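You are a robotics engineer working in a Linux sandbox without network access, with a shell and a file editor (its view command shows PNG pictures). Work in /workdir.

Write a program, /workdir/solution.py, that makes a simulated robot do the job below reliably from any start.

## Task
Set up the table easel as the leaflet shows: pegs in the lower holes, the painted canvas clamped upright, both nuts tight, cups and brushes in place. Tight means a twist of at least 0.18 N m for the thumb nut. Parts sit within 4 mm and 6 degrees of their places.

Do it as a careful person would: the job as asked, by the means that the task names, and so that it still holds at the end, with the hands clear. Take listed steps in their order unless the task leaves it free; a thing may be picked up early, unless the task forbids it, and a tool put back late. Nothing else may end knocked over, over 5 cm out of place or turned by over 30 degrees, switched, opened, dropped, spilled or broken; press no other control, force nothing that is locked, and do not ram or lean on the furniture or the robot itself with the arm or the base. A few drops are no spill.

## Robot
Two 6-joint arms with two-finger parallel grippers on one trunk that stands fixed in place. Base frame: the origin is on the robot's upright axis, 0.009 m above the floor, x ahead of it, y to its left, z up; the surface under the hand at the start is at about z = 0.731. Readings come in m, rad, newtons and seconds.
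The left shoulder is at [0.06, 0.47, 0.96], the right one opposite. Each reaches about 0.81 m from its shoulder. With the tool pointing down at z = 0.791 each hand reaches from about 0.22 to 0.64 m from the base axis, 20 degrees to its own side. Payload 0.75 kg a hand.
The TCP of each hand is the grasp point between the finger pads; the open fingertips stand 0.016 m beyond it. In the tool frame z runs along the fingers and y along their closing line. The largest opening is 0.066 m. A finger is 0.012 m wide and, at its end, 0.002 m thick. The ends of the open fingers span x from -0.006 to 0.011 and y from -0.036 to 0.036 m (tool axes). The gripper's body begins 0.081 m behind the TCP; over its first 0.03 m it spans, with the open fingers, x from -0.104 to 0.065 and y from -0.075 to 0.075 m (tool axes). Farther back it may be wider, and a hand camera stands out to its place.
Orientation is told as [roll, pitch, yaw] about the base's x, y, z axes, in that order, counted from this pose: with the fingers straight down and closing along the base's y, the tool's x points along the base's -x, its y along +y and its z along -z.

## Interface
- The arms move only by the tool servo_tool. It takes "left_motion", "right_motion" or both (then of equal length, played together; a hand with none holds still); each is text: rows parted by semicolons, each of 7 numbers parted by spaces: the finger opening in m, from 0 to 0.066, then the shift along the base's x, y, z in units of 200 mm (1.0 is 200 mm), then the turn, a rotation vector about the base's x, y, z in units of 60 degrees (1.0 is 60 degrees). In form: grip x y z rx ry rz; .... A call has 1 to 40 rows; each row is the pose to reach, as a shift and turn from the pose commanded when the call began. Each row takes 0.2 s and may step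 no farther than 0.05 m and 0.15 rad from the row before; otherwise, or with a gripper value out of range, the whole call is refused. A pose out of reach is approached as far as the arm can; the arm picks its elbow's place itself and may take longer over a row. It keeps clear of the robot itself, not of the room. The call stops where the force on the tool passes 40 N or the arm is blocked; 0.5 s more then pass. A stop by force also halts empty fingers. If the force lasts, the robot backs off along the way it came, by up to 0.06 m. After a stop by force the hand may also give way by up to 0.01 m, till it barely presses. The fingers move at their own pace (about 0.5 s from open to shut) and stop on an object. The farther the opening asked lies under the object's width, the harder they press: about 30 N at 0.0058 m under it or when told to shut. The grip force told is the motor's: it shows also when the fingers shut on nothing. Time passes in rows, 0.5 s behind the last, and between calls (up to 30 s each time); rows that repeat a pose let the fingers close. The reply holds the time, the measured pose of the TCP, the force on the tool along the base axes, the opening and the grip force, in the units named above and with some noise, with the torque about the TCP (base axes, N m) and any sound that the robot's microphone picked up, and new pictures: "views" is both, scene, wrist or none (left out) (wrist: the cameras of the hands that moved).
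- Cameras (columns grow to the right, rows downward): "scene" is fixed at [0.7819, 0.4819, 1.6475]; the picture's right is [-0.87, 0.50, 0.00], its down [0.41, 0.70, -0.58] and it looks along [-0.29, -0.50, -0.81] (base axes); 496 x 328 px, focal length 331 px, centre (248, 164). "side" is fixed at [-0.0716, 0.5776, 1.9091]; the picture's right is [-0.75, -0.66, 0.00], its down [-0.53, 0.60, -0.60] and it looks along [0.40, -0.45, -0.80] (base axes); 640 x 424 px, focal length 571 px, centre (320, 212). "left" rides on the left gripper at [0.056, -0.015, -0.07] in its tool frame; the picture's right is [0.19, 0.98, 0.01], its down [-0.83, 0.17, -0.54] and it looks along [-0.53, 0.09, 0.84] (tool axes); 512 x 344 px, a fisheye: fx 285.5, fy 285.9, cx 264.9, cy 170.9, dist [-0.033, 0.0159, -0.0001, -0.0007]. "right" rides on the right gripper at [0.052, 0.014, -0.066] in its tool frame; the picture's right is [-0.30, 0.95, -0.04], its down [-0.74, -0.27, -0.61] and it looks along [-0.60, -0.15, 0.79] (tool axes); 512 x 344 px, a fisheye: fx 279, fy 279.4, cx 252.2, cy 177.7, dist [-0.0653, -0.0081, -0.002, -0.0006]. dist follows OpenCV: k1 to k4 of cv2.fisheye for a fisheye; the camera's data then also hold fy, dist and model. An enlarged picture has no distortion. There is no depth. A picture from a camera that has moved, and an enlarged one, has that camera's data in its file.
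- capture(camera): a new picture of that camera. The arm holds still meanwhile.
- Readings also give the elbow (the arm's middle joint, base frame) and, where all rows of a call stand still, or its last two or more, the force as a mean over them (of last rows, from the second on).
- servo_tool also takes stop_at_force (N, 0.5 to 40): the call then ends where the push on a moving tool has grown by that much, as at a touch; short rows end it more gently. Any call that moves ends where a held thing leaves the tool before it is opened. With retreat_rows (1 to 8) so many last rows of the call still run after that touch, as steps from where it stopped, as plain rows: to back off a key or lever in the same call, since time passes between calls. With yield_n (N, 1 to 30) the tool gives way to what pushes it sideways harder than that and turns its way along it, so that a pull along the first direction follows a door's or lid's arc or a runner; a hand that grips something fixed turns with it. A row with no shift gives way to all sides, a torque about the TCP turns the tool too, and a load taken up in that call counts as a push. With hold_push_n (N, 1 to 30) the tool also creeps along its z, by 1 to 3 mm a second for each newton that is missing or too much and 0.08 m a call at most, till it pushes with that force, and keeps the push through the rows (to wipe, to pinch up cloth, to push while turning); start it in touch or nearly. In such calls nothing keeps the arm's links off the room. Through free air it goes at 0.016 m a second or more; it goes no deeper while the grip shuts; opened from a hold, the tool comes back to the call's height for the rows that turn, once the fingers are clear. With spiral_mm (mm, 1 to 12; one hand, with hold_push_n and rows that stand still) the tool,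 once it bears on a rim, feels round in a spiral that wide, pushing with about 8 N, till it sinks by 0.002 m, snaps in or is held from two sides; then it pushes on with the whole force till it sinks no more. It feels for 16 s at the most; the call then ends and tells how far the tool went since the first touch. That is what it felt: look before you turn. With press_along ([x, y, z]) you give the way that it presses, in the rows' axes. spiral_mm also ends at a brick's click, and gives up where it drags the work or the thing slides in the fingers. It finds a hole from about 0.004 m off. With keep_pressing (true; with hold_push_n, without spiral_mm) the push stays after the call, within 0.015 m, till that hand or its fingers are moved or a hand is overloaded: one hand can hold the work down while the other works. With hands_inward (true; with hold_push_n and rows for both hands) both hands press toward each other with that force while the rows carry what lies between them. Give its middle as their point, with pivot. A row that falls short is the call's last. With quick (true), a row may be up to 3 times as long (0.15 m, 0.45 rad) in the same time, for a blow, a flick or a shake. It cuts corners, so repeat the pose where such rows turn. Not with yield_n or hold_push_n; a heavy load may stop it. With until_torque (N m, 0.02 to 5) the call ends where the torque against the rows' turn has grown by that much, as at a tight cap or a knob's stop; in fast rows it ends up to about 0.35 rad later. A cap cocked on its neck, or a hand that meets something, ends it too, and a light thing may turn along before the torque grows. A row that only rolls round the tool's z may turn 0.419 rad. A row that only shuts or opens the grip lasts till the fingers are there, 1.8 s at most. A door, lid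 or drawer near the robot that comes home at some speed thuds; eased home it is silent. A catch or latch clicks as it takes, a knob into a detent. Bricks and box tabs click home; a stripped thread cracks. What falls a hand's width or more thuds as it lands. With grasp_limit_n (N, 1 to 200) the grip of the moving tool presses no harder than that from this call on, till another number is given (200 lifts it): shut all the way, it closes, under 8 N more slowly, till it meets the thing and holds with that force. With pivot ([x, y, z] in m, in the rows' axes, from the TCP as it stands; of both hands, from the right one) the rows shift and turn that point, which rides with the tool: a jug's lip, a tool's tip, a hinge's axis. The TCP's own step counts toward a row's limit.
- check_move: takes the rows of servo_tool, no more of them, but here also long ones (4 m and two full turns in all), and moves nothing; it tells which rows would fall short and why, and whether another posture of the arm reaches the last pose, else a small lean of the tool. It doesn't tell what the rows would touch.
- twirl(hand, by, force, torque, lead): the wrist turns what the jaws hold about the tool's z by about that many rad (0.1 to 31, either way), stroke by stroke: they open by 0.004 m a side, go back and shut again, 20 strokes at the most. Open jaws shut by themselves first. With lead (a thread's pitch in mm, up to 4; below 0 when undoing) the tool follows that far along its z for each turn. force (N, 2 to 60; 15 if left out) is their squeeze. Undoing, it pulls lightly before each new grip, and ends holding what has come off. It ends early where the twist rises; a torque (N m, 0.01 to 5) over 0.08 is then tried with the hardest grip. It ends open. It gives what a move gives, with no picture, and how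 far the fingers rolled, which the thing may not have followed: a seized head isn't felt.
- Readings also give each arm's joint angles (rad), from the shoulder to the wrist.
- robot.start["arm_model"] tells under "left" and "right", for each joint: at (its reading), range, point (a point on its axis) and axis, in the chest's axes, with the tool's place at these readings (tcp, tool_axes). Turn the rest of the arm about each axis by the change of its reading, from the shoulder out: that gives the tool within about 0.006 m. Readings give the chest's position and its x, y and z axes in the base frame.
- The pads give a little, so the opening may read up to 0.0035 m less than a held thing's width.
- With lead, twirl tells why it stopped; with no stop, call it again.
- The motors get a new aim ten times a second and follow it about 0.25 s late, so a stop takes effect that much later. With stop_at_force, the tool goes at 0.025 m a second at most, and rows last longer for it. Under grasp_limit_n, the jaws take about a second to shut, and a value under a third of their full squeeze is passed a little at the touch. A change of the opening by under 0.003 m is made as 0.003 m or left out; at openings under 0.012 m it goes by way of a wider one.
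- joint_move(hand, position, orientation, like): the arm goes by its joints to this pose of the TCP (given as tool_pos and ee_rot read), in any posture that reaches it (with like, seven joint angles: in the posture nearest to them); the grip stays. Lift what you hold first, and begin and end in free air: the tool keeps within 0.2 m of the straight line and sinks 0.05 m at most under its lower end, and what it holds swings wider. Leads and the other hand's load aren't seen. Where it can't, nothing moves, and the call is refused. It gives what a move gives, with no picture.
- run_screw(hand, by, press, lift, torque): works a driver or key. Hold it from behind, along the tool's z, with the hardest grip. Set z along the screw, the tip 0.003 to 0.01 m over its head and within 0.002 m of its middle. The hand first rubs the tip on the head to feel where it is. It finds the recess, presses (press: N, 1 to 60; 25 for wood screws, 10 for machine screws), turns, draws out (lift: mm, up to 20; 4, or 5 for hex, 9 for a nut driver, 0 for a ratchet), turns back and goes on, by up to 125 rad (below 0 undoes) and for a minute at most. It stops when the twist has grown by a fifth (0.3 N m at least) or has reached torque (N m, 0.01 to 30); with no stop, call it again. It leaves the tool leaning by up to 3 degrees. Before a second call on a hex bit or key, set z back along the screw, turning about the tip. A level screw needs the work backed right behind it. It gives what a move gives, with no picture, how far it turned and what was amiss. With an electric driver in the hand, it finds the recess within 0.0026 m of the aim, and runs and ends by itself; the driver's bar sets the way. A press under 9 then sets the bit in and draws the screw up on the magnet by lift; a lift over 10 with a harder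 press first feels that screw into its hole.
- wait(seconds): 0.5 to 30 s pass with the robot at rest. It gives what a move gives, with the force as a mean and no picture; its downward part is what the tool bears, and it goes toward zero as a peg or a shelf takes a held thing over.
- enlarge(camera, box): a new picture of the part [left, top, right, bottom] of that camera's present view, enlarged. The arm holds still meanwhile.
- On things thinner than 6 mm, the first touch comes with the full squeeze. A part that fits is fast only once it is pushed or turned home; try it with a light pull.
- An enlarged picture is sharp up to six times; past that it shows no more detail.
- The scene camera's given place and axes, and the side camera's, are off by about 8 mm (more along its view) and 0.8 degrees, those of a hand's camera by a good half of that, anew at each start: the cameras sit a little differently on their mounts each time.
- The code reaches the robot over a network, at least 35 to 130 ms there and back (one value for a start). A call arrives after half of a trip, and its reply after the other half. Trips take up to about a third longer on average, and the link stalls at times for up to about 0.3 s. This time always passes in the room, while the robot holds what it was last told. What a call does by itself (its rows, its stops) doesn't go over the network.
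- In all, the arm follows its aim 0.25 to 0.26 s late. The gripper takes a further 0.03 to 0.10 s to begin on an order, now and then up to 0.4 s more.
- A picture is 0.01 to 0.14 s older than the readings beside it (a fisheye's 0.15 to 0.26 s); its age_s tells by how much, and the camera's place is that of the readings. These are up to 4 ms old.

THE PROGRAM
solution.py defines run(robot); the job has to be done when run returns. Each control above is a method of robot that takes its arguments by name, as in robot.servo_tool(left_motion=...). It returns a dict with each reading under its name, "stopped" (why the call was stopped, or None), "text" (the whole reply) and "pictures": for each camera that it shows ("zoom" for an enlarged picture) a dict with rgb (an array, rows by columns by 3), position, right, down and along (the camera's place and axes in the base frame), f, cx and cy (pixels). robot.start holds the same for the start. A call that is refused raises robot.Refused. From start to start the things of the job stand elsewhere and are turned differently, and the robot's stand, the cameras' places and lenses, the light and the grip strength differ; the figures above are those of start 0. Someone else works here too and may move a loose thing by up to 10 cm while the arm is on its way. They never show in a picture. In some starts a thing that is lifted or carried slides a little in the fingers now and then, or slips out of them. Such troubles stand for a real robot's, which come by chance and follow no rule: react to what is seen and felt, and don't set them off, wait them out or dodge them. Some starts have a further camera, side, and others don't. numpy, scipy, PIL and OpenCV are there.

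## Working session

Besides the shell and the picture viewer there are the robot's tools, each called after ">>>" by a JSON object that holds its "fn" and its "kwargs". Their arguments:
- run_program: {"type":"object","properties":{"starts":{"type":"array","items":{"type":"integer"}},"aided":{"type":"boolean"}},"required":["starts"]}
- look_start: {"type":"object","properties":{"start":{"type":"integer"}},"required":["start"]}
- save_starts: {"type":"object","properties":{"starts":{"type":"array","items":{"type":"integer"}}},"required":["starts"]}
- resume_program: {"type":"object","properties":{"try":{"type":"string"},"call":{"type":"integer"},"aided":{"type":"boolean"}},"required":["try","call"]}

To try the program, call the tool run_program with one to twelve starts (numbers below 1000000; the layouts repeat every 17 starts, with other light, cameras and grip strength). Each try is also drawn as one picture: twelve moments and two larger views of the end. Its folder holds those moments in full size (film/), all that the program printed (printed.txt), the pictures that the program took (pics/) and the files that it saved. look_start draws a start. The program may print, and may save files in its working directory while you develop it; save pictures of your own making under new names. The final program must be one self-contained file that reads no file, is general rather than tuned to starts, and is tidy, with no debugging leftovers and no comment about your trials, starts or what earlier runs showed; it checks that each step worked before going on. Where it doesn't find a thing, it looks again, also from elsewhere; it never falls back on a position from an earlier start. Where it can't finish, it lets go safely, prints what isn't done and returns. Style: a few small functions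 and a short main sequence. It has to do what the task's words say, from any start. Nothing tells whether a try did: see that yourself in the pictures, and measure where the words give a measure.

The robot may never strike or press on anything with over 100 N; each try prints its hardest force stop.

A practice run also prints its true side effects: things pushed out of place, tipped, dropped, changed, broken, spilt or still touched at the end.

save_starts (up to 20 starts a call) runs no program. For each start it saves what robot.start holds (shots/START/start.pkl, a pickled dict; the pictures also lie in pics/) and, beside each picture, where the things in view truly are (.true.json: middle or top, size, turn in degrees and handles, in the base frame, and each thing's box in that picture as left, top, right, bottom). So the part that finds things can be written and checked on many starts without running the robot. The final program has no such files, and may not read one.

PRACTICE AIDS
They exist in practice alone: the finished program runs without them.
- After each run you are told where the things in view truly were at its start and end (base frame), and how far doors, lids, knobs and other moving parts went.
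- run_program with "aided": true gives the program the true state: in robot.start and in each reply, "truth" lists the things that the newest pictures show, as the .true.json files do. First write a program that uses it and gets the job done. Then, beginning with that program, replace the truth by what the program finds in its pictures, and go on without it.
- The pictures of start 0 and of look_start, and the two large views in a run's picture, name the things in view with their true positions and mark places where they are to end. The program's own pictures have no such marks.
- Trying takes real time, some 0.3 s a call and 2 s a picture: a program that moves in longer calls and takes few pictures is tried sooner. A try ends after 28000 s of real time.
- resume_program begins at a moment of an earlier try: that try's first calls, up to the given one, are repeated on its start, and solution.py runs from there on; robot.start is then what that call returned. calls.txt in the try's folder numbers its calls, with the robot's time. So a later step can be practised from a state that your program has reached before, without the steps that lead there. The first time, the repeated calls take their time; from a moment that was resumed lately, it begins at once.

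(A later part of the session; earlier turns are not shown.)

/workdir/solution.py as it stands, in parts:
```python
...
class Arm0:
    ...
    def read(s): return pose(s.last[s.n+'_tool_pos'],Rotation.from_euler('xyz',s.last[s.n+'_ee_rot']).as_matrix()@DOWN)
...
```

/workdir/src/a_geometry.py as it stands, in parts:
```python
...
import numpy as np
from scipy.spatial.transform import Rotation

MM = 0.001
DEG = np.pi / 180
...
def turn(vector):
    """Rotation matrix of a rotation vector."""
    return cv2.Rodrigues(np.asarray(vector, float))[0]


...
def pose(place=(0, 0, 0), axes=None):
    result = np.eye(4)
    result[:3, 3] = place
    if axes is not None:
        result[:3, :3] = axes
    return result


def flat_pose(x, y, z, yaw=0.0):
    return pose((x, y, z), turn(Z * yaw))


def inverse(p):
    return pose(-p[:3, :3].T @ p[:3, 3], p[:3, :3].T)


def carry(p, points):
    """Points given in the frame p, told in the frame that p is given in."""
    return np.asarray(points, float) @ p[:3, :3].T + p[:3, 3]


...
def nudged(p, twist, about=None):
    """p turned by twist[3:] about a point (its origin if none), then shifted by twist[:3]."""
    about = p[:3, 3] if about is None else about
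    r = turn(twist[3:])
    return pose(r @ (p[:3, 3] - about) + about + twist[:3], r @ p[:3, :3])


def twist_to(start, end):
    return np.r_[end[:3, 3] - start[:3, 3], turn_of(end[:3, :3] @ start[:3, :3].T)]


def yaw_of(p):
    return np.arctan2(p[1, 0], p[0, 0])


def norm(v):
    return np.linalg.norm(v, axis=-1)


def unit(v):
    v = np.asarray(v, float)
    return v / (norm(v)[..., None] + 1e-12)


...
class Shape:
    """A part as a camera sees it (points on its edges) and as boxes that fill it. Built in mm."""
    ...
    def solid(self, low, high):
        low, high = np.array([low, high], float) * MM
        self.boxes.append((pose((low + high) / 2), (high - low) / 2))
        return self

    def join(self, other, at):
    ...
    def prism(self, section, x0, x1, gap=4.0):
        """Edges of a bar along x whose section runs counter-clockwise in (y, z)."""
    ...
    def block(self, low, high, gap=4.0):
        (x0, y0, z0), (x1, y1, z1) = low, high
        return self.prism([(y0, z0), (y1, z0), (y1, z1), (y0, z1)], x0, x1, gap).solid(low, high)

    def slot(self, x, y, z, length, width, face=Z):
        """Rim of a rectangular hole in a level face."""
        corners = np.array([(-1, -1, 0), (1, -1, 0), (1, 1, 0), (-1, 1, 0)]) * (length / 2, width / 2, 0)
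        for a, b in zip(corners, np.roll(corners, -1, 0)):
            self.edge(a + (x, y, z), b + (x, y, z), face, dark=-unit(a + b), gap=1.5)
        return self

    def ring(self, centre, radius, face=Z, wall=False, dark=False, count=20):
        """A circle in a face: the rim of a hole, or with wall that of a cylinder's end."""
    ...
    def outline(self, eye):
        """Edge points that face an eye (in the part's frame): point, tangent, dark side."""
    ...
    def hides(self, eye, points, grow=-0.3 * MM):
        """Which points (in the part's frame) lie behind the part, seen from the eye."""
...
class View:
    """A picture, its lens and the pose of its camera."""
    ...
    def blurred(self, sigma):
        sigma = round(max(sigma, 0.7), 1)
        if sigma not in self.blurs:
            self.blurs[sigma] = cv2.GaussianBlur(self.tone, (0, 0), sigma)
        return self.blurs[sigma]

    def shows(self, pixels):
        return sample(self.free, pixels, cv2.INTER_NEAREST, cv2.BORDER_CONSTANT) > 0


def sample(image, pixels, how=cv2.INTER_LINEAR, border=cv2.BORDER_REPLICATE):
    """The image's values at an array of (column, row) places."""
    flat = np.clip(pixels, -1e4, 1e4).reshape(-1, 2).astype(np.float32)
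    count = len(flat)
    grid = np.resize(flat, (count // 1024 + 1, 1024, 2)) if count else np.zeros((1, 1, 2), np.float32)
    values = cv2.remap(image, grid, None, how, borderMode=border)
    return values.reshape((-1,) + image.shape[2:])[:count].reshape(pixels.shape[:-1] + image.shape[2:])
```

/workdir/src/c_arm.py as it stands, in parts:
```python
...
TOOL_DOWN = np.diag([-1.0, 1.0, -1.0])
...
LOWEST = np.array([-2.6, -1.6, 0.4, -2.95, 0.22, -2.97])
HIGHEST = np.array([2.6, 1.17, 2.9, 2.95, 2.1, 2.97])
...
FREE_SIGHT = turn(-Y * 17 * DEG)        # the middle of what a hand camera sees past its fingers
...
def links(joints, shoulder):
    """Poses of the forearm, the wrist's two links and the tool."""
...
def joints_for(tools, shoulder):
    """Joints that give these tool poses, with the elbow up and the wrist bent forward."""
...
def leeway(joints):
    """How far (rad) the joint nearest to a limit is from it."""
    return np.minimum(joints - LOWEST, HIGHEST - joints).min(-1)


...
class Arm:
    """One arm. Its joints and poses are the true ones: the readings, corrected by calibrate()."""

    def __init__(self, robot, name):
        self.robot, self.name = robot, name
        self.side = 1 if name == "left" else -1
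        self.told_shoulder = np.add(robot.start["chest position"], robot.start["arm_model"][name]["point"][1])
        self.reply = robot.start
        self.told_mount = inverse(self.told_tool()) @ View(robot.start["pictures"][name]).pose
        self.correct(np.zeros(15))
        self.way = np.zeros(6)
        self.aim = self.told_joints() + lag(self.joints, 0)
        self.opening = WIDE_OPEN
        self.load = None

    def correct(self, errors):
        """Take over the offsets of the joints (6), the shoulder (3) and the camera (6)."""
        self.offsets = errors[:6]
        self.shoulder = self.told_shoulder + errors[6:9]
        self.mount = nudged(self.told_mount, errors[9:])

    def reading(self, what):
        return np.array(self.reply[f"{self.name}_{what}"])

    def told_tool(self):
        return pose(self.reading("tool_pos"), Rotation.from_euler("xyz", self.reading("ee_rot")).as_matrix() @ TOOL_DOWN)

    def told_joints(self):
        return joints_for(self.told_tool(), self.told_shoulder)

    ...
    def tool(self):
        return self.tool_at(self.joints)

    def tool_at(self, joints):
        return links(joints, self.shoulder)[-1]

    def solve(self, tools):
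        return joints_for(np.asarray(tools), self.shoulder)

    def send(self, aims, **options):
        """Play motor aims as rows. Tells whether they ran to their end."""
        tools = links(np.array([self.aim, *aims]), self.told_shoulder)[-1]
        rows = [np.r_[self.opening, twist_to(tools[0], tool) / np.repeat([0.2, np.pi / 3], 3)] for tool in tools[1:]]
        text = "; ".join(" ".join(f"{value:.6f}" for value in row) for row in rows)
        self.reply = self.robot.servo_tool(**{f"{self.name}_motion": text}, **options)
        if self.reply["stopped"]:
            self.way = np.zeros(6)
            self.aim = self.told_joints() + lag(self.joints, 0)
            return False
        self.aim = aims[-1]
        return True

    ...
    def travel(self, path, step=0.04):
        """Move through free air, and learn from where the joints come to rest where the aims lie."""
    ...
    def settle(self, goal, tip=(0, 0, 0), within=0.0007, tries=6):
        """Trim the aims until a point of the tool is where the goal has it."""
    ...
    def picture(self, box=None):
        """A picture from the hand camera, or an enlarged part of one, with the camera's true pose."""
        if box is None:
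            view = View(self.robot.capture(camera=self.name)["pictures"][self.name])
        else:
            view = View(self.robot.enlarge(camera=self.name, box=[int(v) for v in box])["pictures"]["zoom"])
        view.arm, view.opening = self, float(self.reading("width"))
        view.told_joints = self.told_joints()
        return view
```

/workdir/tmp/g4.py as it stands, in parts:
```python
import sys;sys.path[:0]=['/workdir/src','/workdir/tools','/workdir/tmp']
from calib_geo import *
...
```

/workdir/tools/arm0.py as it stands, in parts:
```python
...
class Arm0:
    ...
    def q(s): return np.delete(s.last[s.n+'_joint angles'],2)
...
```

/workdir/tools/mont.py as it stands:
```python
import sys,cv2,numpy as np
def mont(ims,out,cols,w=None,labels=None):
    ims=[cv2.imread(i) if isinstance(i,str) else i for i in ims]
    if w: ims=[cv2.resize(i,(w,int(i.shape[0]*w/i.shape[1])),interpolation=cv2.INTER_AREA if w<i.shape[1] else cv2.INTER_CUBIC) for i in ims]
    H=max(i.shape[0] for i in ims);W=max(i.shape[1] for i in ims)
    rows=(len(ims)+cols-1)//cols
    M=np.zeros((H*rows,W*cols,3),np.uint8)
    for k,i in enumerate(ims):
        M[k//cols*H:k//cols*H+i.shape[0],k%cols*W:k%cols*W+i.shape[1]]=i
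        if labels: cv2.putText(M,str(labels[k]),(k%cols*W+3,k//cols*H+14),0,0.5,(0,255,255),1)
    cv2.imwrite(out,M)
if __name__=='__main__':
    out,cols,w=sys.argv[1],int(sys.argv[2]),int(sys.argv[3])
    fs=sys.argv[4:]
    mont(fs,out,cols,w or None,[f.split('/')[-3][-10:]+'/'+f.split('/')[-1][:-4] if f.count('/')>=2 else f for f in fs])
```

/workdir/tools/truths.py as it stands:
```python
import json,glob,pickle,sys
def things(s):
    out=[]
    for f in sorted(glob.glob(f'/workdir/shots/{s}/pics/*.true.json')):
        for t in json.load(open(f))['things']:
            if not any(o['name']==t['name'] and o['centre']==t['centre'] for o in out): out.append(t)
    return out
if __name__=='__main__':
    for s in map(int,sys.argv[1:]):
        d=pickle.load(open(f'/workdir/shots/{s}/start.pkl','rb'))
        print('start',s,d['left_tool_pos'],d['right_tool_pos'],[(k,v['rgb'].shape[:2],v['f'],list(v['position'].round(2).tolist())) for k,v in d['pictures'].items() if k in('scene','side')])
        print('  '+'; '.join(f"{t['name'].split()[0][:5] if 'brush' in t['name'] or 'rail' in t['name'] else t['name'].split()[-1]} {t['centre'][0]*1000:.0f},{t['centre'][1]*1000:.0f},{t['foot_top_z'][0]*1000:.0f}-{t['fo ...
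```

```bash
cd /workdir && python - <<'EOF'
s=open('src/c_arm.py').read()
s=s.replace('''        view.arm, view.opening = self, float(self.reading("width"))
        view.told_joints = self.told_joints()
        return view
''','''        view.arm, view.opening = self, float(self.reading("width"))
        view.told_joints = joints_for(view.pose @ inverse(self.told_mount), self.told_shoulder)
        view.pose = self.camera_for(view.told_joints)
        mask_fingers(view, self.mount)
        return view
''')
s=s.replace('''    def solve(self, tools):''','''    def camera_for(self, told_joints):
        return self.tool_at(told_joints + self.offsets) @ self.mount

    def solve(self, tools):''')
open('src/c_arm.py','w').write(s)
EOF
cat > src/b_parts.py <<'EOF'


# ---------------------------------------------------------------- the kit
# Each part's frame: x along the easel toward its brush end, y toward its back, z up from the foot.

PLATE = 20.2
LEAN = turn(-X * 10 * DEG)
SOCKETS = [pose(np.array([x, -5.6, PLATE]) * MM, LEAN) for x in (-60, 60)]
SOCKET_HEIGHT = 38
CUP_PLACES = [(-122, -35), (-122, 35)]
BRUSH_PLACES = {"yellow": (126, -46), "green": (126, 0), "blue": (126, 46)}


def base_shape():
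    shape = Shape().block((-148, -75, 0), (148, 75, PLATE), gap=5)
    socket = Shape().prism([(-16.8, -3), (16.8, 3), (16.8, SOCKET_HEIGHT), (-16.8, SOCKET_HEIGHT)], -18.85, 18.85, 3)
    socket.solid((-18.85, -16.8, 0), (18.85, 16.8, SOCKET_HEIGHT)).slot(0, 0, SOCKET_HEIGHT, 18.2, 14.1)
    for place in SOCKETS:
        shape.join(socket, place)
    for place in CUP_PLACES:
        shape.ring((*place, PLATE), 17.0, dark=True, count=40)
    for place in BRUSH_PLACES.values():
        shape.ring((*place, PLATE), 5.9, dark=True)
    return shape


BASE = base_shape()
EOF
cat > src/d_vision.py <<'EOF'


# ---------------------------------------------------------------- seeing

def mask_fingers(view, mount):
    m = (cv2.GaussianBlur(view.rgb, (0, 0), 1.5).max(2) < 50).astype(np.uint8)
    n, lab, st, _ = cv2.connectedComponentsWithStats(m)
    H, W = m.shape
    out = np.zeros_like(m)
    for i in range(1, n):
        x, y, w, h, a = st[i]
        if a > 300 and (x == 0 or y == 0 or x + w == W or y + h == H):
            out[lab == i] = 1
    view.free = 1 - cv2.dilate(out, np.ones((13, 13), np.uint8))
    view.free[:3] = view.free[-3:] = view.free[:, :3] = view.free[:, -3:] = 0


def seen_edges(view, shape, at, covers=()):
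    """The shape's edge points that a view shows, in the shape's frame: point, tangent, dark side."""
    eye = view.pose[:3, 3]
    point, tangent, dark = shape.outline(carry(inverse(at), eye))
    world = carry(at, point)
    keep = view.shows(view.pixels(world))
    for cover, where, grow in [(shape, at, -0.3 * MM), *((s, p, 1.5 * MM) for s, p in covers)]:
        keep[keep] = ~cover.hides(carry(inverse(where), eye), carry(inverse(where), world[keep]), grow)
    return point[keep], tangent[keep], dark[keep]


def match_edges(view, shape, at, reach, covers):
    """For each edge point the nearest strong edge across it: point, pixel, normal, weight, px per m."""
    point, tangent, dark = seen_edges(view, shape, at, covers)
    pixel = view.pixels(carry(at, point))
    along = unit(view.pixels(carry(at, point + tangent * 1e-4)) - pixel)
    normal = along[:, ::-1] * (-1, 1)
    darker = np.sign(((view.pixels(carry(at, point + dark * 1e-4)) - pixel) * normal).sum(1))
    scale = view.focus[0] / np.median(norm(carry(at, point) - view.pose[:3, 3])) if len(point) else 1.0
    span = max(reach * scale, 3.0)
    step = span / 10
    across = np.arange(-11, 12) * step
    line = pixel[:, None] + across[:, None] * normal[:, None]
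    image = view.blurred(0.7 * step)
    tones = sum(sample(image, line + k * max(1.5, step) * along[:, None]) for k in (-1, 0, 1)) / 3
    slope = (tones[:, 2:] - tones[:, :-2]) / (2 * min(step, 1)) / (tones.mean((1, 2), keepdims=True) + 12)
    strength = norm(slope) * np.where(darker[:, None] * slope.sum(2) > 0, 0.1, 1)
    peak = np.zeros(strength.shape, bool)
    peak[:, 1:-1] = (strength[:, 1:-1] >= strength[:, :-2]) & (strength[:, 1:-1] >= strength[:, 2:])
    best = np.clip((np.sqrt(strength) * peak * np.exp(-(across[1:-1] / span) ** 2)).argmax(1), 1, 19)
    each = np.arange(len(best))
    before, top, after = strength[each, best - 1], strength[each, best], strength[each, best + 1]
    offset = across[best + 1] + step * np.clip((before - after) / (2 * (before - 2 * top + after) - 1e-9), -1, 1)
    weight = np.minimum(top / 0.05, 1) ** 2 * peak[each, best]
    return point, pixel + offset[:, None] * normal, normal, weight, scale


class Fit:
    """A shape's pose fitted to the edges in some views, and how well they bear it out.

    spread gives how far it may lie from the guess (3 shifts, 3 turns) in the axes of frame."""

    def __init__(self, views, shape, guess, spread, frame=None, covers=(), reach=8 * MM):
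        frame = guess if frame is None else frame
        in_frame = inverse(frame) @ guess
        prior = np.diag(1 / np.array(spread, float) ** 2)
        twist = np.zeros(6)
        self.pose = guess
        for span in reach * np.array([1, 1, 0.6, 0.4, 0.25, 0.15, 0.1]):
            matches = [match_edges(view, shape, self.pose, span, covers) for view in views]
            for _ in range(3):
                parts = [self.errors(view, match, frame, span) for view, match in zip(views, matches)]
                miss, slope, weight, close = map(np.concatenate, zip(*parts))
                self.knowledge = slope.T @ (slope * weight[:, None])
                twist -= np.linalg.solve(self.knowledge + prior, slope.T @ (weight * miss) + prior @ twist)
                self.pose = frame @ nudged(np.eye(4), twist) @ in_frame
        self.count = len(close)
        self.support = close.sum() / (self.count + 8)
        self.doubt = np.sqrt(np.diag(np.linalg.inv(self.knowledge + prior)))

    def errors(self, view, match, frame, span):
        point, pixel, normal, weight, scale = match
        world = carry(self.pose, point)
        here = view.pixels(world)
        miss = ((here - pixel) * normal).sum(1)
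        slope = np.stack([((view.pixels(world + axis * 1e-5) - here) * normal).sum(1) for axis in frame[:3, :3].T], 1) / 1e-5
        slope = np.c_[slope, np.cross(carry(inverse(frame), world), slope)]
        noise = max(0.3 * span * scale, 0.5)
        close = (abs(miss) < max(0.8, 0.4 * MM * scale)) * np.minimum(3 * weight, 1)
        return miss, slope, weight / (1 + (miss / noise) ** 2) ** 2 / (3 * noise) ** 2, close


class Grid:
    """A level raster over the table on which the evidence of several views is gathered."""

    def __init__(self, low, high, step):
        self.step = step
        self.places = np.stack(np.meshgrid(*(np.arange(a, b, step) for a, b in zip(low, high)), indexing="ij"), -1)

    def at(self, height):
        return np.dstack([self.places, np.full(self.places.shape[:2], height)])

    def edge_field(self, views, height):
        """Level edges at a height, as complex numbers: twice their normal's angle and their strength."""
        total, count = 0, 0
        points = self.at(height)
        for view in views:
            pixels = view.pixels(points)
            shown = cv2.erode(view.shows(pixels).astype(np.uint8), np.ones((3, 3)))
            if not shown.any():
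                continue
            scale = view.focus[0] / np.median(norm(points[shown > 0] - view.pose[:3, 3]))
            flat = cv2.GaussianBlur(sample(view.blurred(0.5 * self.step * scale), pixels), (0, 0), 0.7)
            slope = (cv2.Sobel(flat, -1, 0, 1) + 1j * cv2.Sobel(flat, -1, 1, 0)) / (8 * flat.mean(2, keepdims=True) + 100)
            square = (slope ** 2).sum(2)
            total = total + shown * square / (abs(square) + 0.05 ** 2)
            count = count + shown
        return total / (count + 0.3) + np.zeros(points.shape[:2])

    def match(self, field, shape, level, yaws):
        """For each place the best agreement of the shape's edges at a level with a field, and its yaw."""
        rows = shape.rows[(abs(shape.rows[:, 2] - level) < 1.5 * MM) & (abs(shape.rows[:, 5]) < 0.1)]
        point, normal = rows[:, 0] + 1j * rows[:, 1], (rows[:, 4] - 1j * rows[:, 3]) ** 2
        half = int(abs(point).max() / self.step) + 2
        scores = []
        for yaw in yaws:
            cell = point * np.exp(1j * yaw) / self.step
            kernel = np.zeros((2 * half + 1,) * 2, complex)
            np.add.at(kernel, (np.round(cell.real).astype(int) + half, np.round(cell.imag).astype(int) + half),
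                      normal * np.exp(2j * yaw) / len(point))
            scores.append(sum(cv2.filter2D(np.float32(part(field)), -1, np.float32(part(kernel)), borderType=0)
                              for part in (np.real, np.imag)))
        return np.max(scores, 0), np.array(yaws)[np.argmax(scores, 0)]

    def peaks(self, scores, count, apart):
        """The cells of the highest scores that lie apart."""
        scores, found = scores.copy(), []
        for _ in range(count):
            found.append(np.unravel_index(scores.argmax(), scores.shape))
            scores[norm(self.places - self.places[found[-1]]) < apart] = -9
        return found


def search_base(view, middle, span, yaws):
    """The best fit of the base in one view, whose camera need not be calibrated yet."""
    grid = Grid(middle[:2] - span - 0.17, middle[:2] + span + 0.17, 3.5 * MM)
    near = abs(grid.places - middle[:2]).max(2) < span
    guesses = []
    for floor in middle[2] + np.array([-0.024, -0.012, 0, 0.012, 0.024]):
        scores, best_yaws = grid.match(grid.edge_field([view], floor + PLATE * MM), BASE, PLATE * MM, yaws)
        cell = grid.peaks(scores * near, 1, 0)[0]
        guesses.append((scores[cell], flat_pose(*grid.places[cell], floor, best_yaws[cell])))
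    guesses = [guess for _, guess in sorted(guesses, key=lambda g: -g[0])[:2]]
    if np.ptp(yaws) > np.pi:
        guesses += [guess @ flat_pose(0, 0, 0, np.pi) for guess in guesses]
    fits = [Fit([view], BASE, guess, [0.02] * 3 + [0.06] * 3, reach=9 * MM) for guess in guesses]
    fits = [Fit([view], BASE, fit.pose, [0.02] * 3 + [0.06] * 3, reach=5 * MM) for fit in fits]
    return max(fits, key=lambda fit: fit.support)


def calibrate(arms, sightings, base):
    """Fit both arms' errors and the base's pose to (view, base seen from its camera, knowledge)."""
    expected = np.r_[[0.02] * 3, [0.035] * 3, [0.008] * 3, [0.004] * 3, [0.008] * 3]
    scatter = np.diag(np.repeat([0.15 * MM, 0.0008], 3) ** 2)
    weights = [np.linalg.cholesky(np.linalg.inv(np.linalg.inv(knowledge + np.eye(6)) + scatter)).T
               for _, _, knowledge in sightings]

    def misses(values):
        for arm, errors in zip(arms, values[6:].reshape(2, 15)):
            arm.correct(errors * expected)
        where = nudged(base, values[:6] * 0.01)
        seen = [weight @ twist_to(np.eye(4), inverse(where) @ view.arm.camera_for(view.told_joints) @ from_camera)
                for (view, from_camera, _), weight in zip(sightings, weights)]
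        return np.r_[np.ravel(seen), values[6:], where[:2, 2] / 0.002]

    values = least_squares(misses, np.zeros(36), loss="soft_l1", f_scale=2.0).x
    misses(values)
    return nudged(base, values[:6] * 0.01)
EOF
sed -i 's/^from scipy.spatial.transform import Rotation/from scipy.optimize import least_squares\nfrom scipy.spatial.transform import Rotation/' src/a_geometry.py
cat > tools/build.py <<'EOF'
# usage: build.py [dev files...]  -> solution.py = src/*.py + dev files
import sys,glob
def source(): return ''.join(open(f).read() for f in sorted(glob.glob('/workdir/src/*.py')))
if __name__=='__main__':
    s=source()+''.join('\n'+open(f).read() for f in sys.argv[1:])
    compile(s,'solution.py','exec');open('/workdir/solution.py','w').write(s);print(len(s.split('\n')),'lines')
EOF
cat > tools/lib.py <<'EOF'
import sys,glob,pickle,os
sys.path[:0]=['/workdir/tools']
for _f in sorted(glob.glob('/workdir/src/*.py')): exec(compile(open(_f).read(),_f,'exec'))
from mont import mont
np.set_printoptions(precision=2,suppress=True,linewidth=190)
U6=np.repeat([MM,DEG],3)
class FakeRobot:
    def __init__(s,start): s.start=start
def fake(n=0): return FakeRobot(pickle.load(open(f'/workdir/shots/{n}/start.pkl','rb')))
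def draw(v,items,scale=1,mask=True):
    im=v.rgb[...,::-1].copy()
    if mask: im[v.free==0]=im[v.free==0]*.7+(60,0,0)
    im=cv2.resize(im,None,fx=scale,fy=scale,interpolation=cv2.INTER_CUBIC)
    for sh,T in items:
        eye=carry(inverse(T),v.pose[:3,3]);p,t,d=sh.outline(eye);p=p[~sh.hides(eye,p)]
        for u in v.pixels(carry(T,p)):
            if abs(u).max()<3000: cv2.circle(im,tuple(((u+.5)*scale*4-2).round().astype(int).tolist()),3,(0,255,0),-1,cv2.LINE_AA,2)
    return im
def true_pose(t): return flat_pose(*t['centre'][:2],t['foot_top_z'][0],t['yaw']*DEG)
EOF
cat > tmp/t1.py <<'EOF'
exec(open('/workdir/tools/lib.py').read())
from truths import things
ims=[]
for s in (0,1,2,5,8,12):
  r=fake(s);B=true_pose([t for t in things(s) if 'base' in t['name']][0])
  for n in('left','right'):
    A=Arm(r,n);v=View(r.start['pictures'][n]);mask_fingers(v,A.mount);t0=time.time()
    f=search_base(v,np.array([.42,0,.74]),.25,np.arange(0,360,3)*DEG)
    print(s,n,round(f.support,2),f.count,twist_to(B,f.pose)/U6,f.doubt/U6,round(time.time()-t0,1));ims.append(draw(v,[(BASE,f.pose)]))
mont(ims,'tmp/m.png',4,480)
EOF
python tmp/t1.py
```

```text
0 left 0.78 806 [10.79 13.85 -8.05  0.87 -0.26  1.96] [0.27 0.54 0.72 0.44 0.25 0.18] 4.2
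0 right 0.89 680 [  2.43 -26.13  -3.16  -3.72  -0.14   0.91] [0.22 0.46 0.61 0.39 0.23 0.16] 4.1
1 left 0.82 802 [-13.28 -21.65  10.03  -3.72   1.65   0.16] [0.16 0.3  0.36 0.31 0.16 0.12] 3.9
1 right 0.91 490 [-10.7  -11.97 -15.86  -1.48   3.    -0.64] [0.98 0.51 1.01 0.41 0.36 0.23] 3.8
2 left 0.78 736 [ 0.08  7.19  1.01  0.92 -0.37  1.15] [0.19 0.36 0.64 0.38 0.29 0.16] 3.9
2 right 0.83 872 [13.88  1.21 -2.01 -0.72 -2.27 -0.25] [0.43 0.34 0.7  0.35 0.21 0.11] 3.9
5 left 0.9 597 [  4.96 -22.53   1.76  -2.04  -2.12  -0.83] [0.13 0.22 0.34 0.29 0.17 0.1 ] 4.0
5 right 0.61 368 [-5.01 19.22 -2.25 -3.15 -2.82 -0.61] [1.69 0.56 1.54 0.77 0.54 0.22] 3.9
8 left 0.81 495 [-8.7  -4.69  0.31 -0.68  0.92 -0.53] [0.29 0.34 0.56 0.44 0.22 0.12] 4.0
8 right 0.91 730 [ 1.88 -2.38 14.48 -0.74 -0.81  0.98] [0.24 0.29 0.47 0.31 0.17 0.11] 4.4
12 left 0.94 646 [-6.73 -4.32  7.39 -0.01 -0.02 -2.86] [0.18 0.22 0.37 0.27 0.14 0.09] 4.1
12 right 0.9 683 [-16.3  -10.05  -3.66  -0.59   2.82  -0.83] [0.33 0.48 0.75 0.43 0.25 0.14] 4.2
```

```bash
cd /workdir && cat > src/e_plan.py <<'EOF'


# ---------------------------------------------------------------- keeping clear

class Thing:
    def __init__(self, name, shape, at):
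        self.name, self.shape, self.pose = name, shape, at


def beads(*strings):
    """Spheres (x, y, z, radius) strung between pairs of spheres given in mm."""
    spheres = []
    for first, last in strings:
        count = int(norm(np.subtract(last, first)[:3]) / (first[3] + last[3]) * 2.2) + 2
        spheres.append(np.linspace(first, last, count if first != last else 1))
    return np.vstack(spheres) * MM


FOREARM_BEADS = beads(((0, 0, 0, 45), (0, 0, 170, 30)))
FORK_BEADS = beads(((0, 0, -95, 42), (0, 0, -55, 46)), ((0, 0, 0, 40),) * 2)
WRIST_BEADS = beads(((0, 0, 28, 40), (0, 0, 55, 40)))
PALM_BEADS = beads(((0, 0, -115, 32),) * 2, ((-12, -62, -96, 17), (-12, 62, -96, 17)), ((14, -62, -96, 17), (14, 62, -96, 17)),
                   ((-45, 0, -118, 16),) * 2, ((-72, -10, -106, 16), (-72, 10, -106, 16)), ((-91, -10, -97, 16), (-91, 10, -97, 16)))
FINGER_BEADS = beads(((0, 2, 13, 3), (-15, 9, -42, 10)), ((6, 2, 13, 3), (20, 9, -42, 10)), ((2, 14, -62, 20),) * 2)


def hand_beads(arm, opening):
    finger = FINGER_BEADS + (0, opening / 2, 0, 0)
    return np.vstack([PALM_BEADS, np.r_[arm.mount[:3, 3], 13 * MM], finger, finger * (1, -1, 1, 1)])


def placed(spheres, poses):
    centres = spheres[:, :3] @ np.swapaxes(poses[..., :3, :3], -1, -2) + poses[..., None, :3, 3]
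    return np.concatenate([centres, np.broadcast_to(spheres[:, 3:], centres.shape[:-1] + (1,))], -1)


def arm_beads(arm, joints, hand):
    return np.concatenate([placed(spheres, poses) for spheres, poses in
                           zip((FOREARM_BEADS, FORK_BEADS, WRIST_BEADS, hand), links(joints, arm.shoulder))], -2)


class Obstacles:
    """Boxes and spheres to keep clear of."""

    def __init__(self, things, spheres=np.zeros((0, 4))):
        boxes = [(thing.pose @ middle, half) for thing in things for middle, half in thing.shape.boxes]
        self.frames = np.array([inverse(middle)[:3] for middle, _ in boxes], np.float32)
        self.halves = np.array([half for _, half in boxes], np.float32)
        self.spheres = spheres

    def gap(self, spheres):
        """The least distance to any obstacle, for each set of spheres."""
        flat = spheres.reshape(-1, 4).astype(np.float32)
        nearest = np.full(len(flat), 0.2, np.float32)
        for frame, half in zip(self.frames, self.halves):
            beyond = np.maximum(abs(frame[:, :3] @ flat[:, :3].T + frame[:, 3:]) - half[:, None], 0)
            nearest = np.minimum(nearest, np.sqrt((beyond * beyond).sum(0)))
        if len(self.spheres):
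            nearest = np.minimum(nearest, (cdist(flat[:, :3], self.spheres[:, :3]) - self.spheres[:, 3]).min(1))
        return (nearest - flat[:, 3]).reshape(spheres.shape[:-1]).min(-1)


def route(arm, goal, obstacles, hand, margin=0.02):
    """A short list of joint values by which the arm gets to the goal without touching anything."""
    start, chance = arm.joints, np.random.default_rng(0)
    ends = np.array([start, goal])
    end_gaps, end_tools = obstacles.gap(arm_beads(arm, ends, hand)), arm.tool_at(ends)[:, :3, 3]

    def free(a, b):
        joints = np.linspace(a, b, int(abs(b - a).max() / 0.03) + 2)
        away = norm(arm.tool_at(joints)[:, None, :3, 3] - end_tools)
        needed = np.minimum(margin, (end_gaps - 0.002 + 0.12 * away).min(1))
        return (obstacles.gap(arm_beads(arm, joints, hand)) >= needed).all()

    if free(start, goal):
        return [goal]
    trees = [[start]], [[goal]]
    for attempt in range(1500):
        spread = 0.15 + attempt / 700
        guess = start + (goal - start) * chance.uniform(-0.1, 1.1) + spread * chance.normal(size=6) * (0.6, 0.6, 0.6, 1, 1, 1)
        guess = np.clip(guess - (0, 0.8 * spread, 0, 0, 0, 0), LOWEST, HIGHEST)
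        grown = []
        for tree in trees:
            nearest = sorted(tree, key=lambda path: norm(path[-1] - guess))[0]
            path = next((p + [guess] for p in (tree[0], nearest) if free(p[-1], guess)), None)
            if path:
                tree.append(path)
                grown.append(path)
        if len(grown) == 2:
            return grown[0][1:] + grown[1][-2::-1]
    return None


def facing(direction, hint):
    """Axes whose z is the direction and whose x is as near to the hint as it can be."""
    z = unit(direction)
    y = unit(np.cross(z, hint))
    return np.stack([np.cross(y, z), y, z], -1)


def sighting_pose(arm, eye, target, spin=0.0):
    """The tool's pose at which its camera stands at the eye and sees the target past the fingers."""
    axes = facing(np.subtract(target, eye), (-1, 0, -0.2)) @ turn(Z * spin) @ FREE_SIGHT.T
    return pose(eye - axes @ arm.mount[:3, 3], axes)


def box_around(view, points, least=90):
    """The square of a picture that holds these points."""
    pixels = np.clip(view.pixels(points), 0, view.size)
    side = np.clip(np.ptp(pixels, axis=0).max() + 12, least, view.size.min())
    corner = np.clip((pixels.min(0) + pixels.max(0) - side) / 2, 0, view.size - side)
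    return np.r_[corner, corner + side]
EOF
sed -i 's/^from scipy.spatial.transform import Rotation/from scipy.spatial.distance import cdist\nfrom scipy.spatial.transform import Rotation/' src/a_geometry.py
python - <<'EOF'
s=open('/workdir/src/c_arm.py').read()
s=s.replace('''        self.told_mount = inverse(self.told_tool()) @ View(robot.start["pictures"][name]).pose
''','''        self.lens = View(robot.start["pictures"][name])
        self.told_mount = inverse(self.told_tool()) @ self.lens.pose
''')
open('/workdir/src/c_arm.py','w').write(s)
EOF
cat > tmp/t2.py <<'EOF'
exec(open('/workdir/tools/lib.py').read())
A=Arm(fake(0),'right')
for e,t,sp in [((.33,.42,1.14),(.30,.42),0),((.38,.40,1.14),(.47,.42),0),((.45,.30,1.14),(.62,.30),0),((.38,.15,1.14),(.47,.10),0),((.30,.12,1.14),(.30,.08),0),((.36,.08,1.16),(.62,.03),0)]:
    T=sighting_pose(A,np.array(e)*(1,-1,1),np.r_[t,.74]*(1,-1,1),sp);q=A.solve(T);print(q,leeway(q),T[:3,3])
EOF
python tmp/t2.py
```

```text
[0.1  0.03 1.59 0.04 1.9  0.1 ] 0.20388872926443535 [ 0.35 -0.43  1.06]
[ 0.16  0.09  1.43 -0.03  1.7   0.17] 0.3950189261005139 [ 0.43 -0.42  1.07]
[ 0.35  0.36  1.02 -0.04  1.66  0.34] 0.4373737296753224 [ 0.51 -0.31  1.08]
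[0.65 0.46 0.89 0.14 1.78 0.65] 0.32497967052203447 [ 0.43 -0.16  1.07]
[0.78 0.37 1.09 0.28 1.82 0.8 ] 0.2812105123924986 [ 0.33 -0.13  1.06]
[ 0.85  0.52  0.68 -0.12  1.69  0.81] 0.28337245879154516 [ 0.43 -0.09  1.11]
```

```bash
cd /workdir && python - <<'EOF'
s=open('/workdir/src/c_arm.py').read()
s=s.replace('''    def __init__(self, robot, name):
        self.robot, self.name = robot, name
''','''    def __init__(self, robot, name, reply):
        self.robot, self.name, self.reply = robot, name, reply
''').replace('''        self.reply = robot.start
''','').replace('''        self.reply = self.robot.servo_tool(**{f"{self.name}_motion": text}, **options)
''','''        self.reply.update(self.robot.servo_tool(**{f"{self.name}_motion": text}, **options))
''').replace('''        if box is None:
            view''','''        self.reply.update(self.robot.wait(seconds=0.5))
        if box is None:
            view''')
open('/workdir/src/c_arm.py','w').write(s)
EOF
cat > src/f_bench.py <<'EOF'


# ---------------------------------------------------------------- the bench

class Trouble(Exception):
    """A step did not work out."""


TABLE_GUESS = 0.742
SURVEY = [((0.38, 0.15, 0.40), (0.47, 0.10)), ((0.36, 0.08, 0.42), (0.62, 0.03)), ((0.30, 0.12, 0.40), (0.30, 0.08)),
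          ((0.45, 0.30, 0.40), (0.62, 0.30)), ((0.38, 0.40, 0.40), (0.47, 0.42)), ((0.33, 0.42, 0.40), (0.30, 0.42))]


def slab(low, high):
    return Thing("furniture", Shape().solid(np.divide(low, MM), np.divide(high, MM)), np.eye(4))


class Bench:
    """Both arms and what is known of the things before them."""

    def __init__(self, robot):
        reply = dict(robot.start)
        self.arms = [Arm(robot, name, reply) for name in ("left", "right")]
        self.floor = TABLE_GUESS
        self.things = [slab((0.2, -1, 0), (1, 1, self.floor + 0.15)), slab((0.5, -1, 0), (1, 1, self.floor + 0.26))]
        self.furniture = [slab((-0.3, -0.7, 0), (0.2, 0.7, 0.84))]
        self.base = None
        self.sightings = []

    def other(self, arm):
        return self.arms[arm is self.arms[0]]

    def hand(self, arm):
        return hand_beads(arm, arm.opening)

    def obstacles(self, arm, without=()):
        other = self.other(arm)
        things = [thing for thing in self.things + self.furniture if thing not in without]
        return Obstacles(things, arm_beads(other, other.joints, self.hand(other)))

    def go(self, arm, joints):
        path = route(arm, joints, self.obstacles(arm), self.hand(arm))
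        if path is None or not arm.travel(path):
            raise Trouble(f"the {arm.name} arm found no free way")

    def park(self, arm):
        joints = arm.solve(pose((0.27, 0.52 * arm.side, self.floor + 0.33), TOOL_DOWN))
        if abs(joints - arm.joints).max() > 0.3:
            self.go(arm, joints)

    def overview(self, arm):
        """Wide pictures of the arm's half of the table, from high up."""
        self.park(self.other(arm))
        views = []
        for eye, target in SURVEY:
            mirror, up = np.array([1, arm.side, 1]), Z * self.floor
            self.go(arm, arm.solve(sighting_pose(arm, eye * mirror + up, np.r_[target, 0] * mirror + up)))
            views.append(arm.picture())
        return views

    def zoom(self, arm, points):
        arm.lens.pose = arm.tool @ arm.mount
        return arm.picture(box_around(arm.lens, points))

    def sight_base(self, view, span):
        """Fit the base in a view and keep the result for the calibration."""
        fit = search_base(view, self.base.pose[:3, 3], span, yaw_of(self.base.pose) + np.arange(-6, 7, 2) * DEG)
        if fit.support > 0.65 and fit.count > 450:
            self.sightings.append((view, inverse(view.pose) @ fit.pose, fit.knowledge))

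    def calibrate(self, views):
        self.base.pose = calibrate(self.arms, self.sightings, self.base.pose)
        self.floor = self.base.pose[2, 3]
        for view in views + [sighting[0] for sighting in self.sightings]:
            view.pose = view.arm.camera_for(view.told_joints)

    def varied_postures(self, arm, count):
        """Postures that differ as much as they can and all show the base."""
        chance, target = np.random.default_rng(1), carry(self.base.pose, (0, 0, 0.03))
        tools = [sighting_pose(arm, target + unit(chance.normal(size=3) * 0.8 + Z) * chance.uniform(0.28, 0.33),
                               target + self.base.pose[:3, 0] * chance.uniform(-0.04, 0.04), chance.uniform(-np.pi, np.pi))
                 for _ in range(1500)]
        joints = arm.solve([tool for tool in tools if tool[2, 2] < -0.3])
        joints = joints[leeway(joints) > 0.1]
        joints = joints[self.obstacles(arm).gap(arm_beads(arm, joints, self.hand(arm))) > 0.04]
        chosen, weights = [arm.joints], (2, 2, 2, 1, 1.5, 0.5)
        for _ in range(count):
            chosen.append(joints[cdist(joints * weights, np.array(chosen) * weights).min(1).argmax()])
        return sorted(chosen[1:], key=lambda q: q[5])

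    def survey(self):
        views = self.overview(self.arms[0]) + self.overview(self.arms[1])
        fit = max((search_base(view, np.array([0.45, 0, self.floor]), 0.3, np.arange(0, 360, 3) * DEG)
                   for view in views[::len(SURVEY)]), key=lambda fit: fit.support * min(fit.count, 700))
        self.base = Thing("base", BASE, fit.pose)
        for view in views:
            self.sight_base(view, 0.06)
        self.calibrate(views)
        corners = np.array([(x, y, 0.02) for x in (-0.15, 0.15) for y in (-0.08, 0.08)])
        for arm in self.arms[::-1]:
            self.park(self.other(arm))
            for joints in self.varied_postures(arm, 5):
                self.go(arm, joints)
                self.sight_base(self.zoom(arm, carry(self.base.pose, corners)), 0.03)
                self.calibrate(views)
        return views
EOF
cat > tools/dev_common.py <<'EOF'
import pickle
np.set_printoptions(precision=2, suppress=True, linewidth=190)
U6 = np.repeat([MM, DEG], 3)
LOG = open('log.txt', 'w')
def log(*a): print(*a, file=LOG, flush=True)
def pack(v):
    return dict(rgb=v.rgb, pose=v.pose, focus=v.focus, centre=v.centre, dist=v.dist, arm=v.arm.name, opening=v.opening, told=v.told_joints, mount=v.arm.mount, told_mount=v.arm.told_mount)
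def arm_state(a): return dict(offsets=a.offsets, shoulder=a.shoulder, mount=a.mount, aim=a.aim, way=a.way, opening=a.opening)
EOF
cat >> tools/lib.py <<'EOF'
def unpack(d):
    v=View(dict(rgb=d['rgb'],right=X,down=Y,along=Z,position=X,f=1,cx=0,cy=0));v.pose=d['pose'];v.focus=d['focus'];v.centre=d['centre'];v.dist=d['dist'];v.opening=d['opening'];v.told_joints=d['told'];v.name=d['arm'];v.mount=d['mount'];v.told_mount=d['told_mount']
    mask_fingers(v,d['mount']);return v
EOF
cat > tools/dev_survey.py <<'EOF'
def run(robot):
    t0 = time.time()
    b = Bench(robot)
    views = b.survey()
    print('survey', round(time.time() - t0), 's; sightings', len(b.sightings))
    for a in b.arms: log(a.name, a.offsets / DEG, (a.shoulder - a.told_shoulder) / MM, twist_to(a.told_mount, a.mount) / U6)
    E = np.array([twist_to(b.base.pose, v.pose @ f) / U6 for v, f, k in b.sightings]); log(E)
    extra = []; S = []
    for arm in b.arms[::1]:
        b.park(b.other(arm))
        for x, tilt in ((0.06, 0.3), (0.06, 0.8)):
            x *= np.sign(b.base.pose[1, 0]) * arm.side
            target = carry(b.base.pose, (x, 0, 0.05))
            eye = target + 0.23 * np.array([-np.sin(tilt) * .6, np.sin(tilt) * .8 * arm.side, np.cos(tilt)])
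            T = sighting_pose(arm, eye, target, arm.side * tilt); q = arm.solve(T)
            if leeway(q) < 0.03 or b.obstacles(arm).gap(arm_beads(arm, q, b.hand(arm))) < 0: continue
            b.go(arm, q); e0 = twist_to(T, arm.tool) / U6; t1 = arm.reply['time_s']; ok = arm.settle(T)
            log('arrive', e0, 'settled', ok, twist_to(T, arm.tool) / U6, round(arm.reply['time_s'] - t1, 1))
            v = b.zoom(arm, target + np.array([[.07, .07, 0], [-.07, -.07, 0], [.07, -.07, 0], [-.07, .07, 0]])); extra.append(v)
            f = Fit([v], BASE, b.base.pose, [.005] * 3 + [.02] * 3, reach=4 * MM)
            S.append((carry(f.pose, (x, 0, .058)) - carry(b.base.pose, (x, 0, .058))) / MM); log('check', S[-1], twist_to(b.base.pose, f.pose) / U6, f.support)
    print('resid rms', np.sqrt((E ** 2).mean(0)), 'check', norm(np.array(S)))
    pickle.dump(dict(views=[pack(v) for v in views], sight=[(pack(v), f, k) for v, f, k in b.sightings], extra=[pack(v) for v in extra], base=b.base.pose, arms=[arm_state(a) for a in b.arms], truth=robot.start.get('truth')), open('survey.pkl', 'wb'))
EOF
python tools/build.py tools/dev_common.py tools/dev_survey.py
```

```text
875 lines
```

>>> {"fn": "run_program", "kwargs": {"starts": [0,8], "aided": true}}

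```text
start 0: the program ran to its end; ended at 140 s after 85 calls; force stops 0; side effects: none; picture: runs/013_start0/film.png
truly, at the start (base frame, m): easel base middle [0.469, -0.031, 0.768], turned -83.0 degrees; easel upright middle [0.635, 0.056, 0.854], turned 87.0 degrees; rest peg middle [0.364, -0.325, 0.754], turned -155.0 degrees; easel upright middle [0.603, -0.083, 0.854], turned 98.0 degrees; rest peg middle [0.355, 0.012, 0.754], turned 116.0 degrees; cross rail middle [0.375, 0.284, 0.744], turned 65.0 degrees; picture ledge middle [0.467, 0.24, 0.747], turned 76.0 degrees; top clamp middle [0.567, 0.263, 0.747], turned -106.0 degrees; head rail middle [0.663, 0.224, 0.743], turned -98.0 degrees; painted canvas middle [0.623, -0.319, 0.787], turned 87.0 degrees; dipper cup middle [0.415, -0.284, 0.756], turned 107.0 degrees; dipper cup middle [0.499, -0.517, 0.75], turned -92.0 degrees; blue stencil brush middle [0.53, -0.293, 0.797], turned -135.0 degrees; green stencil brush middle [0.514, -0.401, 0.792], turned -108.0 degrees; yellow stencil brush middle [0.503, -0.238, 0.787], turned -61.0 degrees; thumb nut middle [0.336, -0.142, 0.744], turned -28.0 degrees
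truly, at the end (base frame, m): easel base middle [0.469, -0.031, 0.768], turned -83.0 degrees; easel upright middle [0.635, 0.056, 0.854], turned 87.0 degrees; rest peg middle [0.364, -0.325, 0.754], turned -155.0 degrees; easel upright middle [0.603, -0.083, 0.854], turned 98.0 degrees; rest peg middle [0.355, 0.012, 0.754], turned 116.0 degrees; cross rail middle [0.375, 0.284, 0.744], turned 65.0 degrees; picture ledge middle [0.467, 0.24, 0.747], turned 76.0 degrees; top clamp middle [0.567, 0.263, 0.747], turned -106.0 degrees; head rail middle [0.663, 0.224, 0.743], turned -98.0 degrees; painted canvas middle [0.623, -0.319, 0.787], turned 87.0 degrees; dipper cup middle [0.415, -0.284, 0.756], turned 107.0 degrees; dipper cup middle [0.499, -0.517, 0.75], turned -92.0 degrees; blue stencil brush middle [0.53, -0.293, 0.797], turned -135.0 degrees; green stencil brush middle [0.514, -0.401, 0.792], turned -108.0 degrees; yellow stencil brush middle [0.503, -0.238, 0.787], turned -61.0 degrees; thumb nut middle [0.336, -0.142, 0.744], turned -28.0 degrees
survey 139 s; sightings 18
resid rms [0.23 0.47 0.4  0.09 0.1  0.04] check [0.39]

start 8: the program ran to its end; ended at 158 s after 100 calls; force stops 0; side effects: none; picture: runs/013_start8/film.png
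truly, at the start (base frame, m): easel base middle [0.424, -0.158, 0.781], turned -72.0 degrees; easel upright middle [0.576, -0.032, 0.867], turned 87.0 degrees; rest peg middle [0.284, -0.07, 0.767], turned -51.0 degrees; easel upright middle [0.569, -0.172, 0.867], turned -96.0 degrees; rest peg middle [0.499, -0.415, 0.767], turned -54.0 degrees; cross rail middle [0.302, 0.176, 0.757], turned 86.0 degrees; picture ledge middle [0.425, 0.164, 0.76], turned 81.0 degrees; top clamp middle [0.517, 0.159, 0.76], turned -82.0 degrees; head rail middle [0.595, 0.209, 0.756], turned 132.0 degrees; painted canvas middle [0.568, -0.407, 0.8], turned 87.0 degrees; dipper cup middle [0.285, -0.118, 0.769], turned 32.0 degrees; dipper cup middle [0.367, -0.482, 0.769], turned -72.0 degrees; blue stencil brush middle [0.468, -0.402, 0.81], turned 85.0 degrees; green stencil brush middle [0.449, -0.33, 0.805], turned -77.0 degrees; yellow stencil brush middle [0.465, -0.467, 0.8], turned -9.0 degrees; thumb nut middle [0.285, -0.283, 0.757], turned -3.0 degrees
truly, at the end (base frame, m): easel base middle [0.424, -0.158, 0.781], turned -72.0 degrees; easel upright middle [0.576, -0.032, 0.867], turned 87.0 degrees; rest peg middle [0.284, -0.07, 0.767], turned -51.0 degrees; easel upright middle [0.569, -0.172, 0.867], turned -96.0 degrees; rest peg middle [0.499, -0.415, 0.767], turned -54.0 degrees; cross rail middle [0.302, 0.176, 0.757], turned 86.0 degrees; picture ledge middle [0.425, 0.164, 0.76], turned 81.0 degrees; top clamp middle [0.517, 0.159, 0.76], turned -82.0 degrees; head rail middle [0.595, 0.209, 0.756], turned 132.0 degrees; painted canvas middle [0.568, -0.407, 0.8], turned 87.0 degrees; dipper cup middle [0.285, -0.118, 0.769], turned 32.0 degrees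; dipper cup middle [0.367, -0.482, 0.769], turned -72.0 degrees; blue stencil brush middle [0.468, -0.402, 0.81], turned 85.0 degrees; green stencil brush middle [0.449, -0.33, 0.805], turned -77.0 degrees; yellow stencil brush middle [0.465, -0.467, 0.8], turned -9.0 degrees; thumb nut middle [0.285, -0.283, 0.757], turned -3.0 degrees
survey 142 s; sightings 16
resid rms [0.23 0.39 0.39 0.11 0.15 0.05] check [0.22 0.41 0.31]
```

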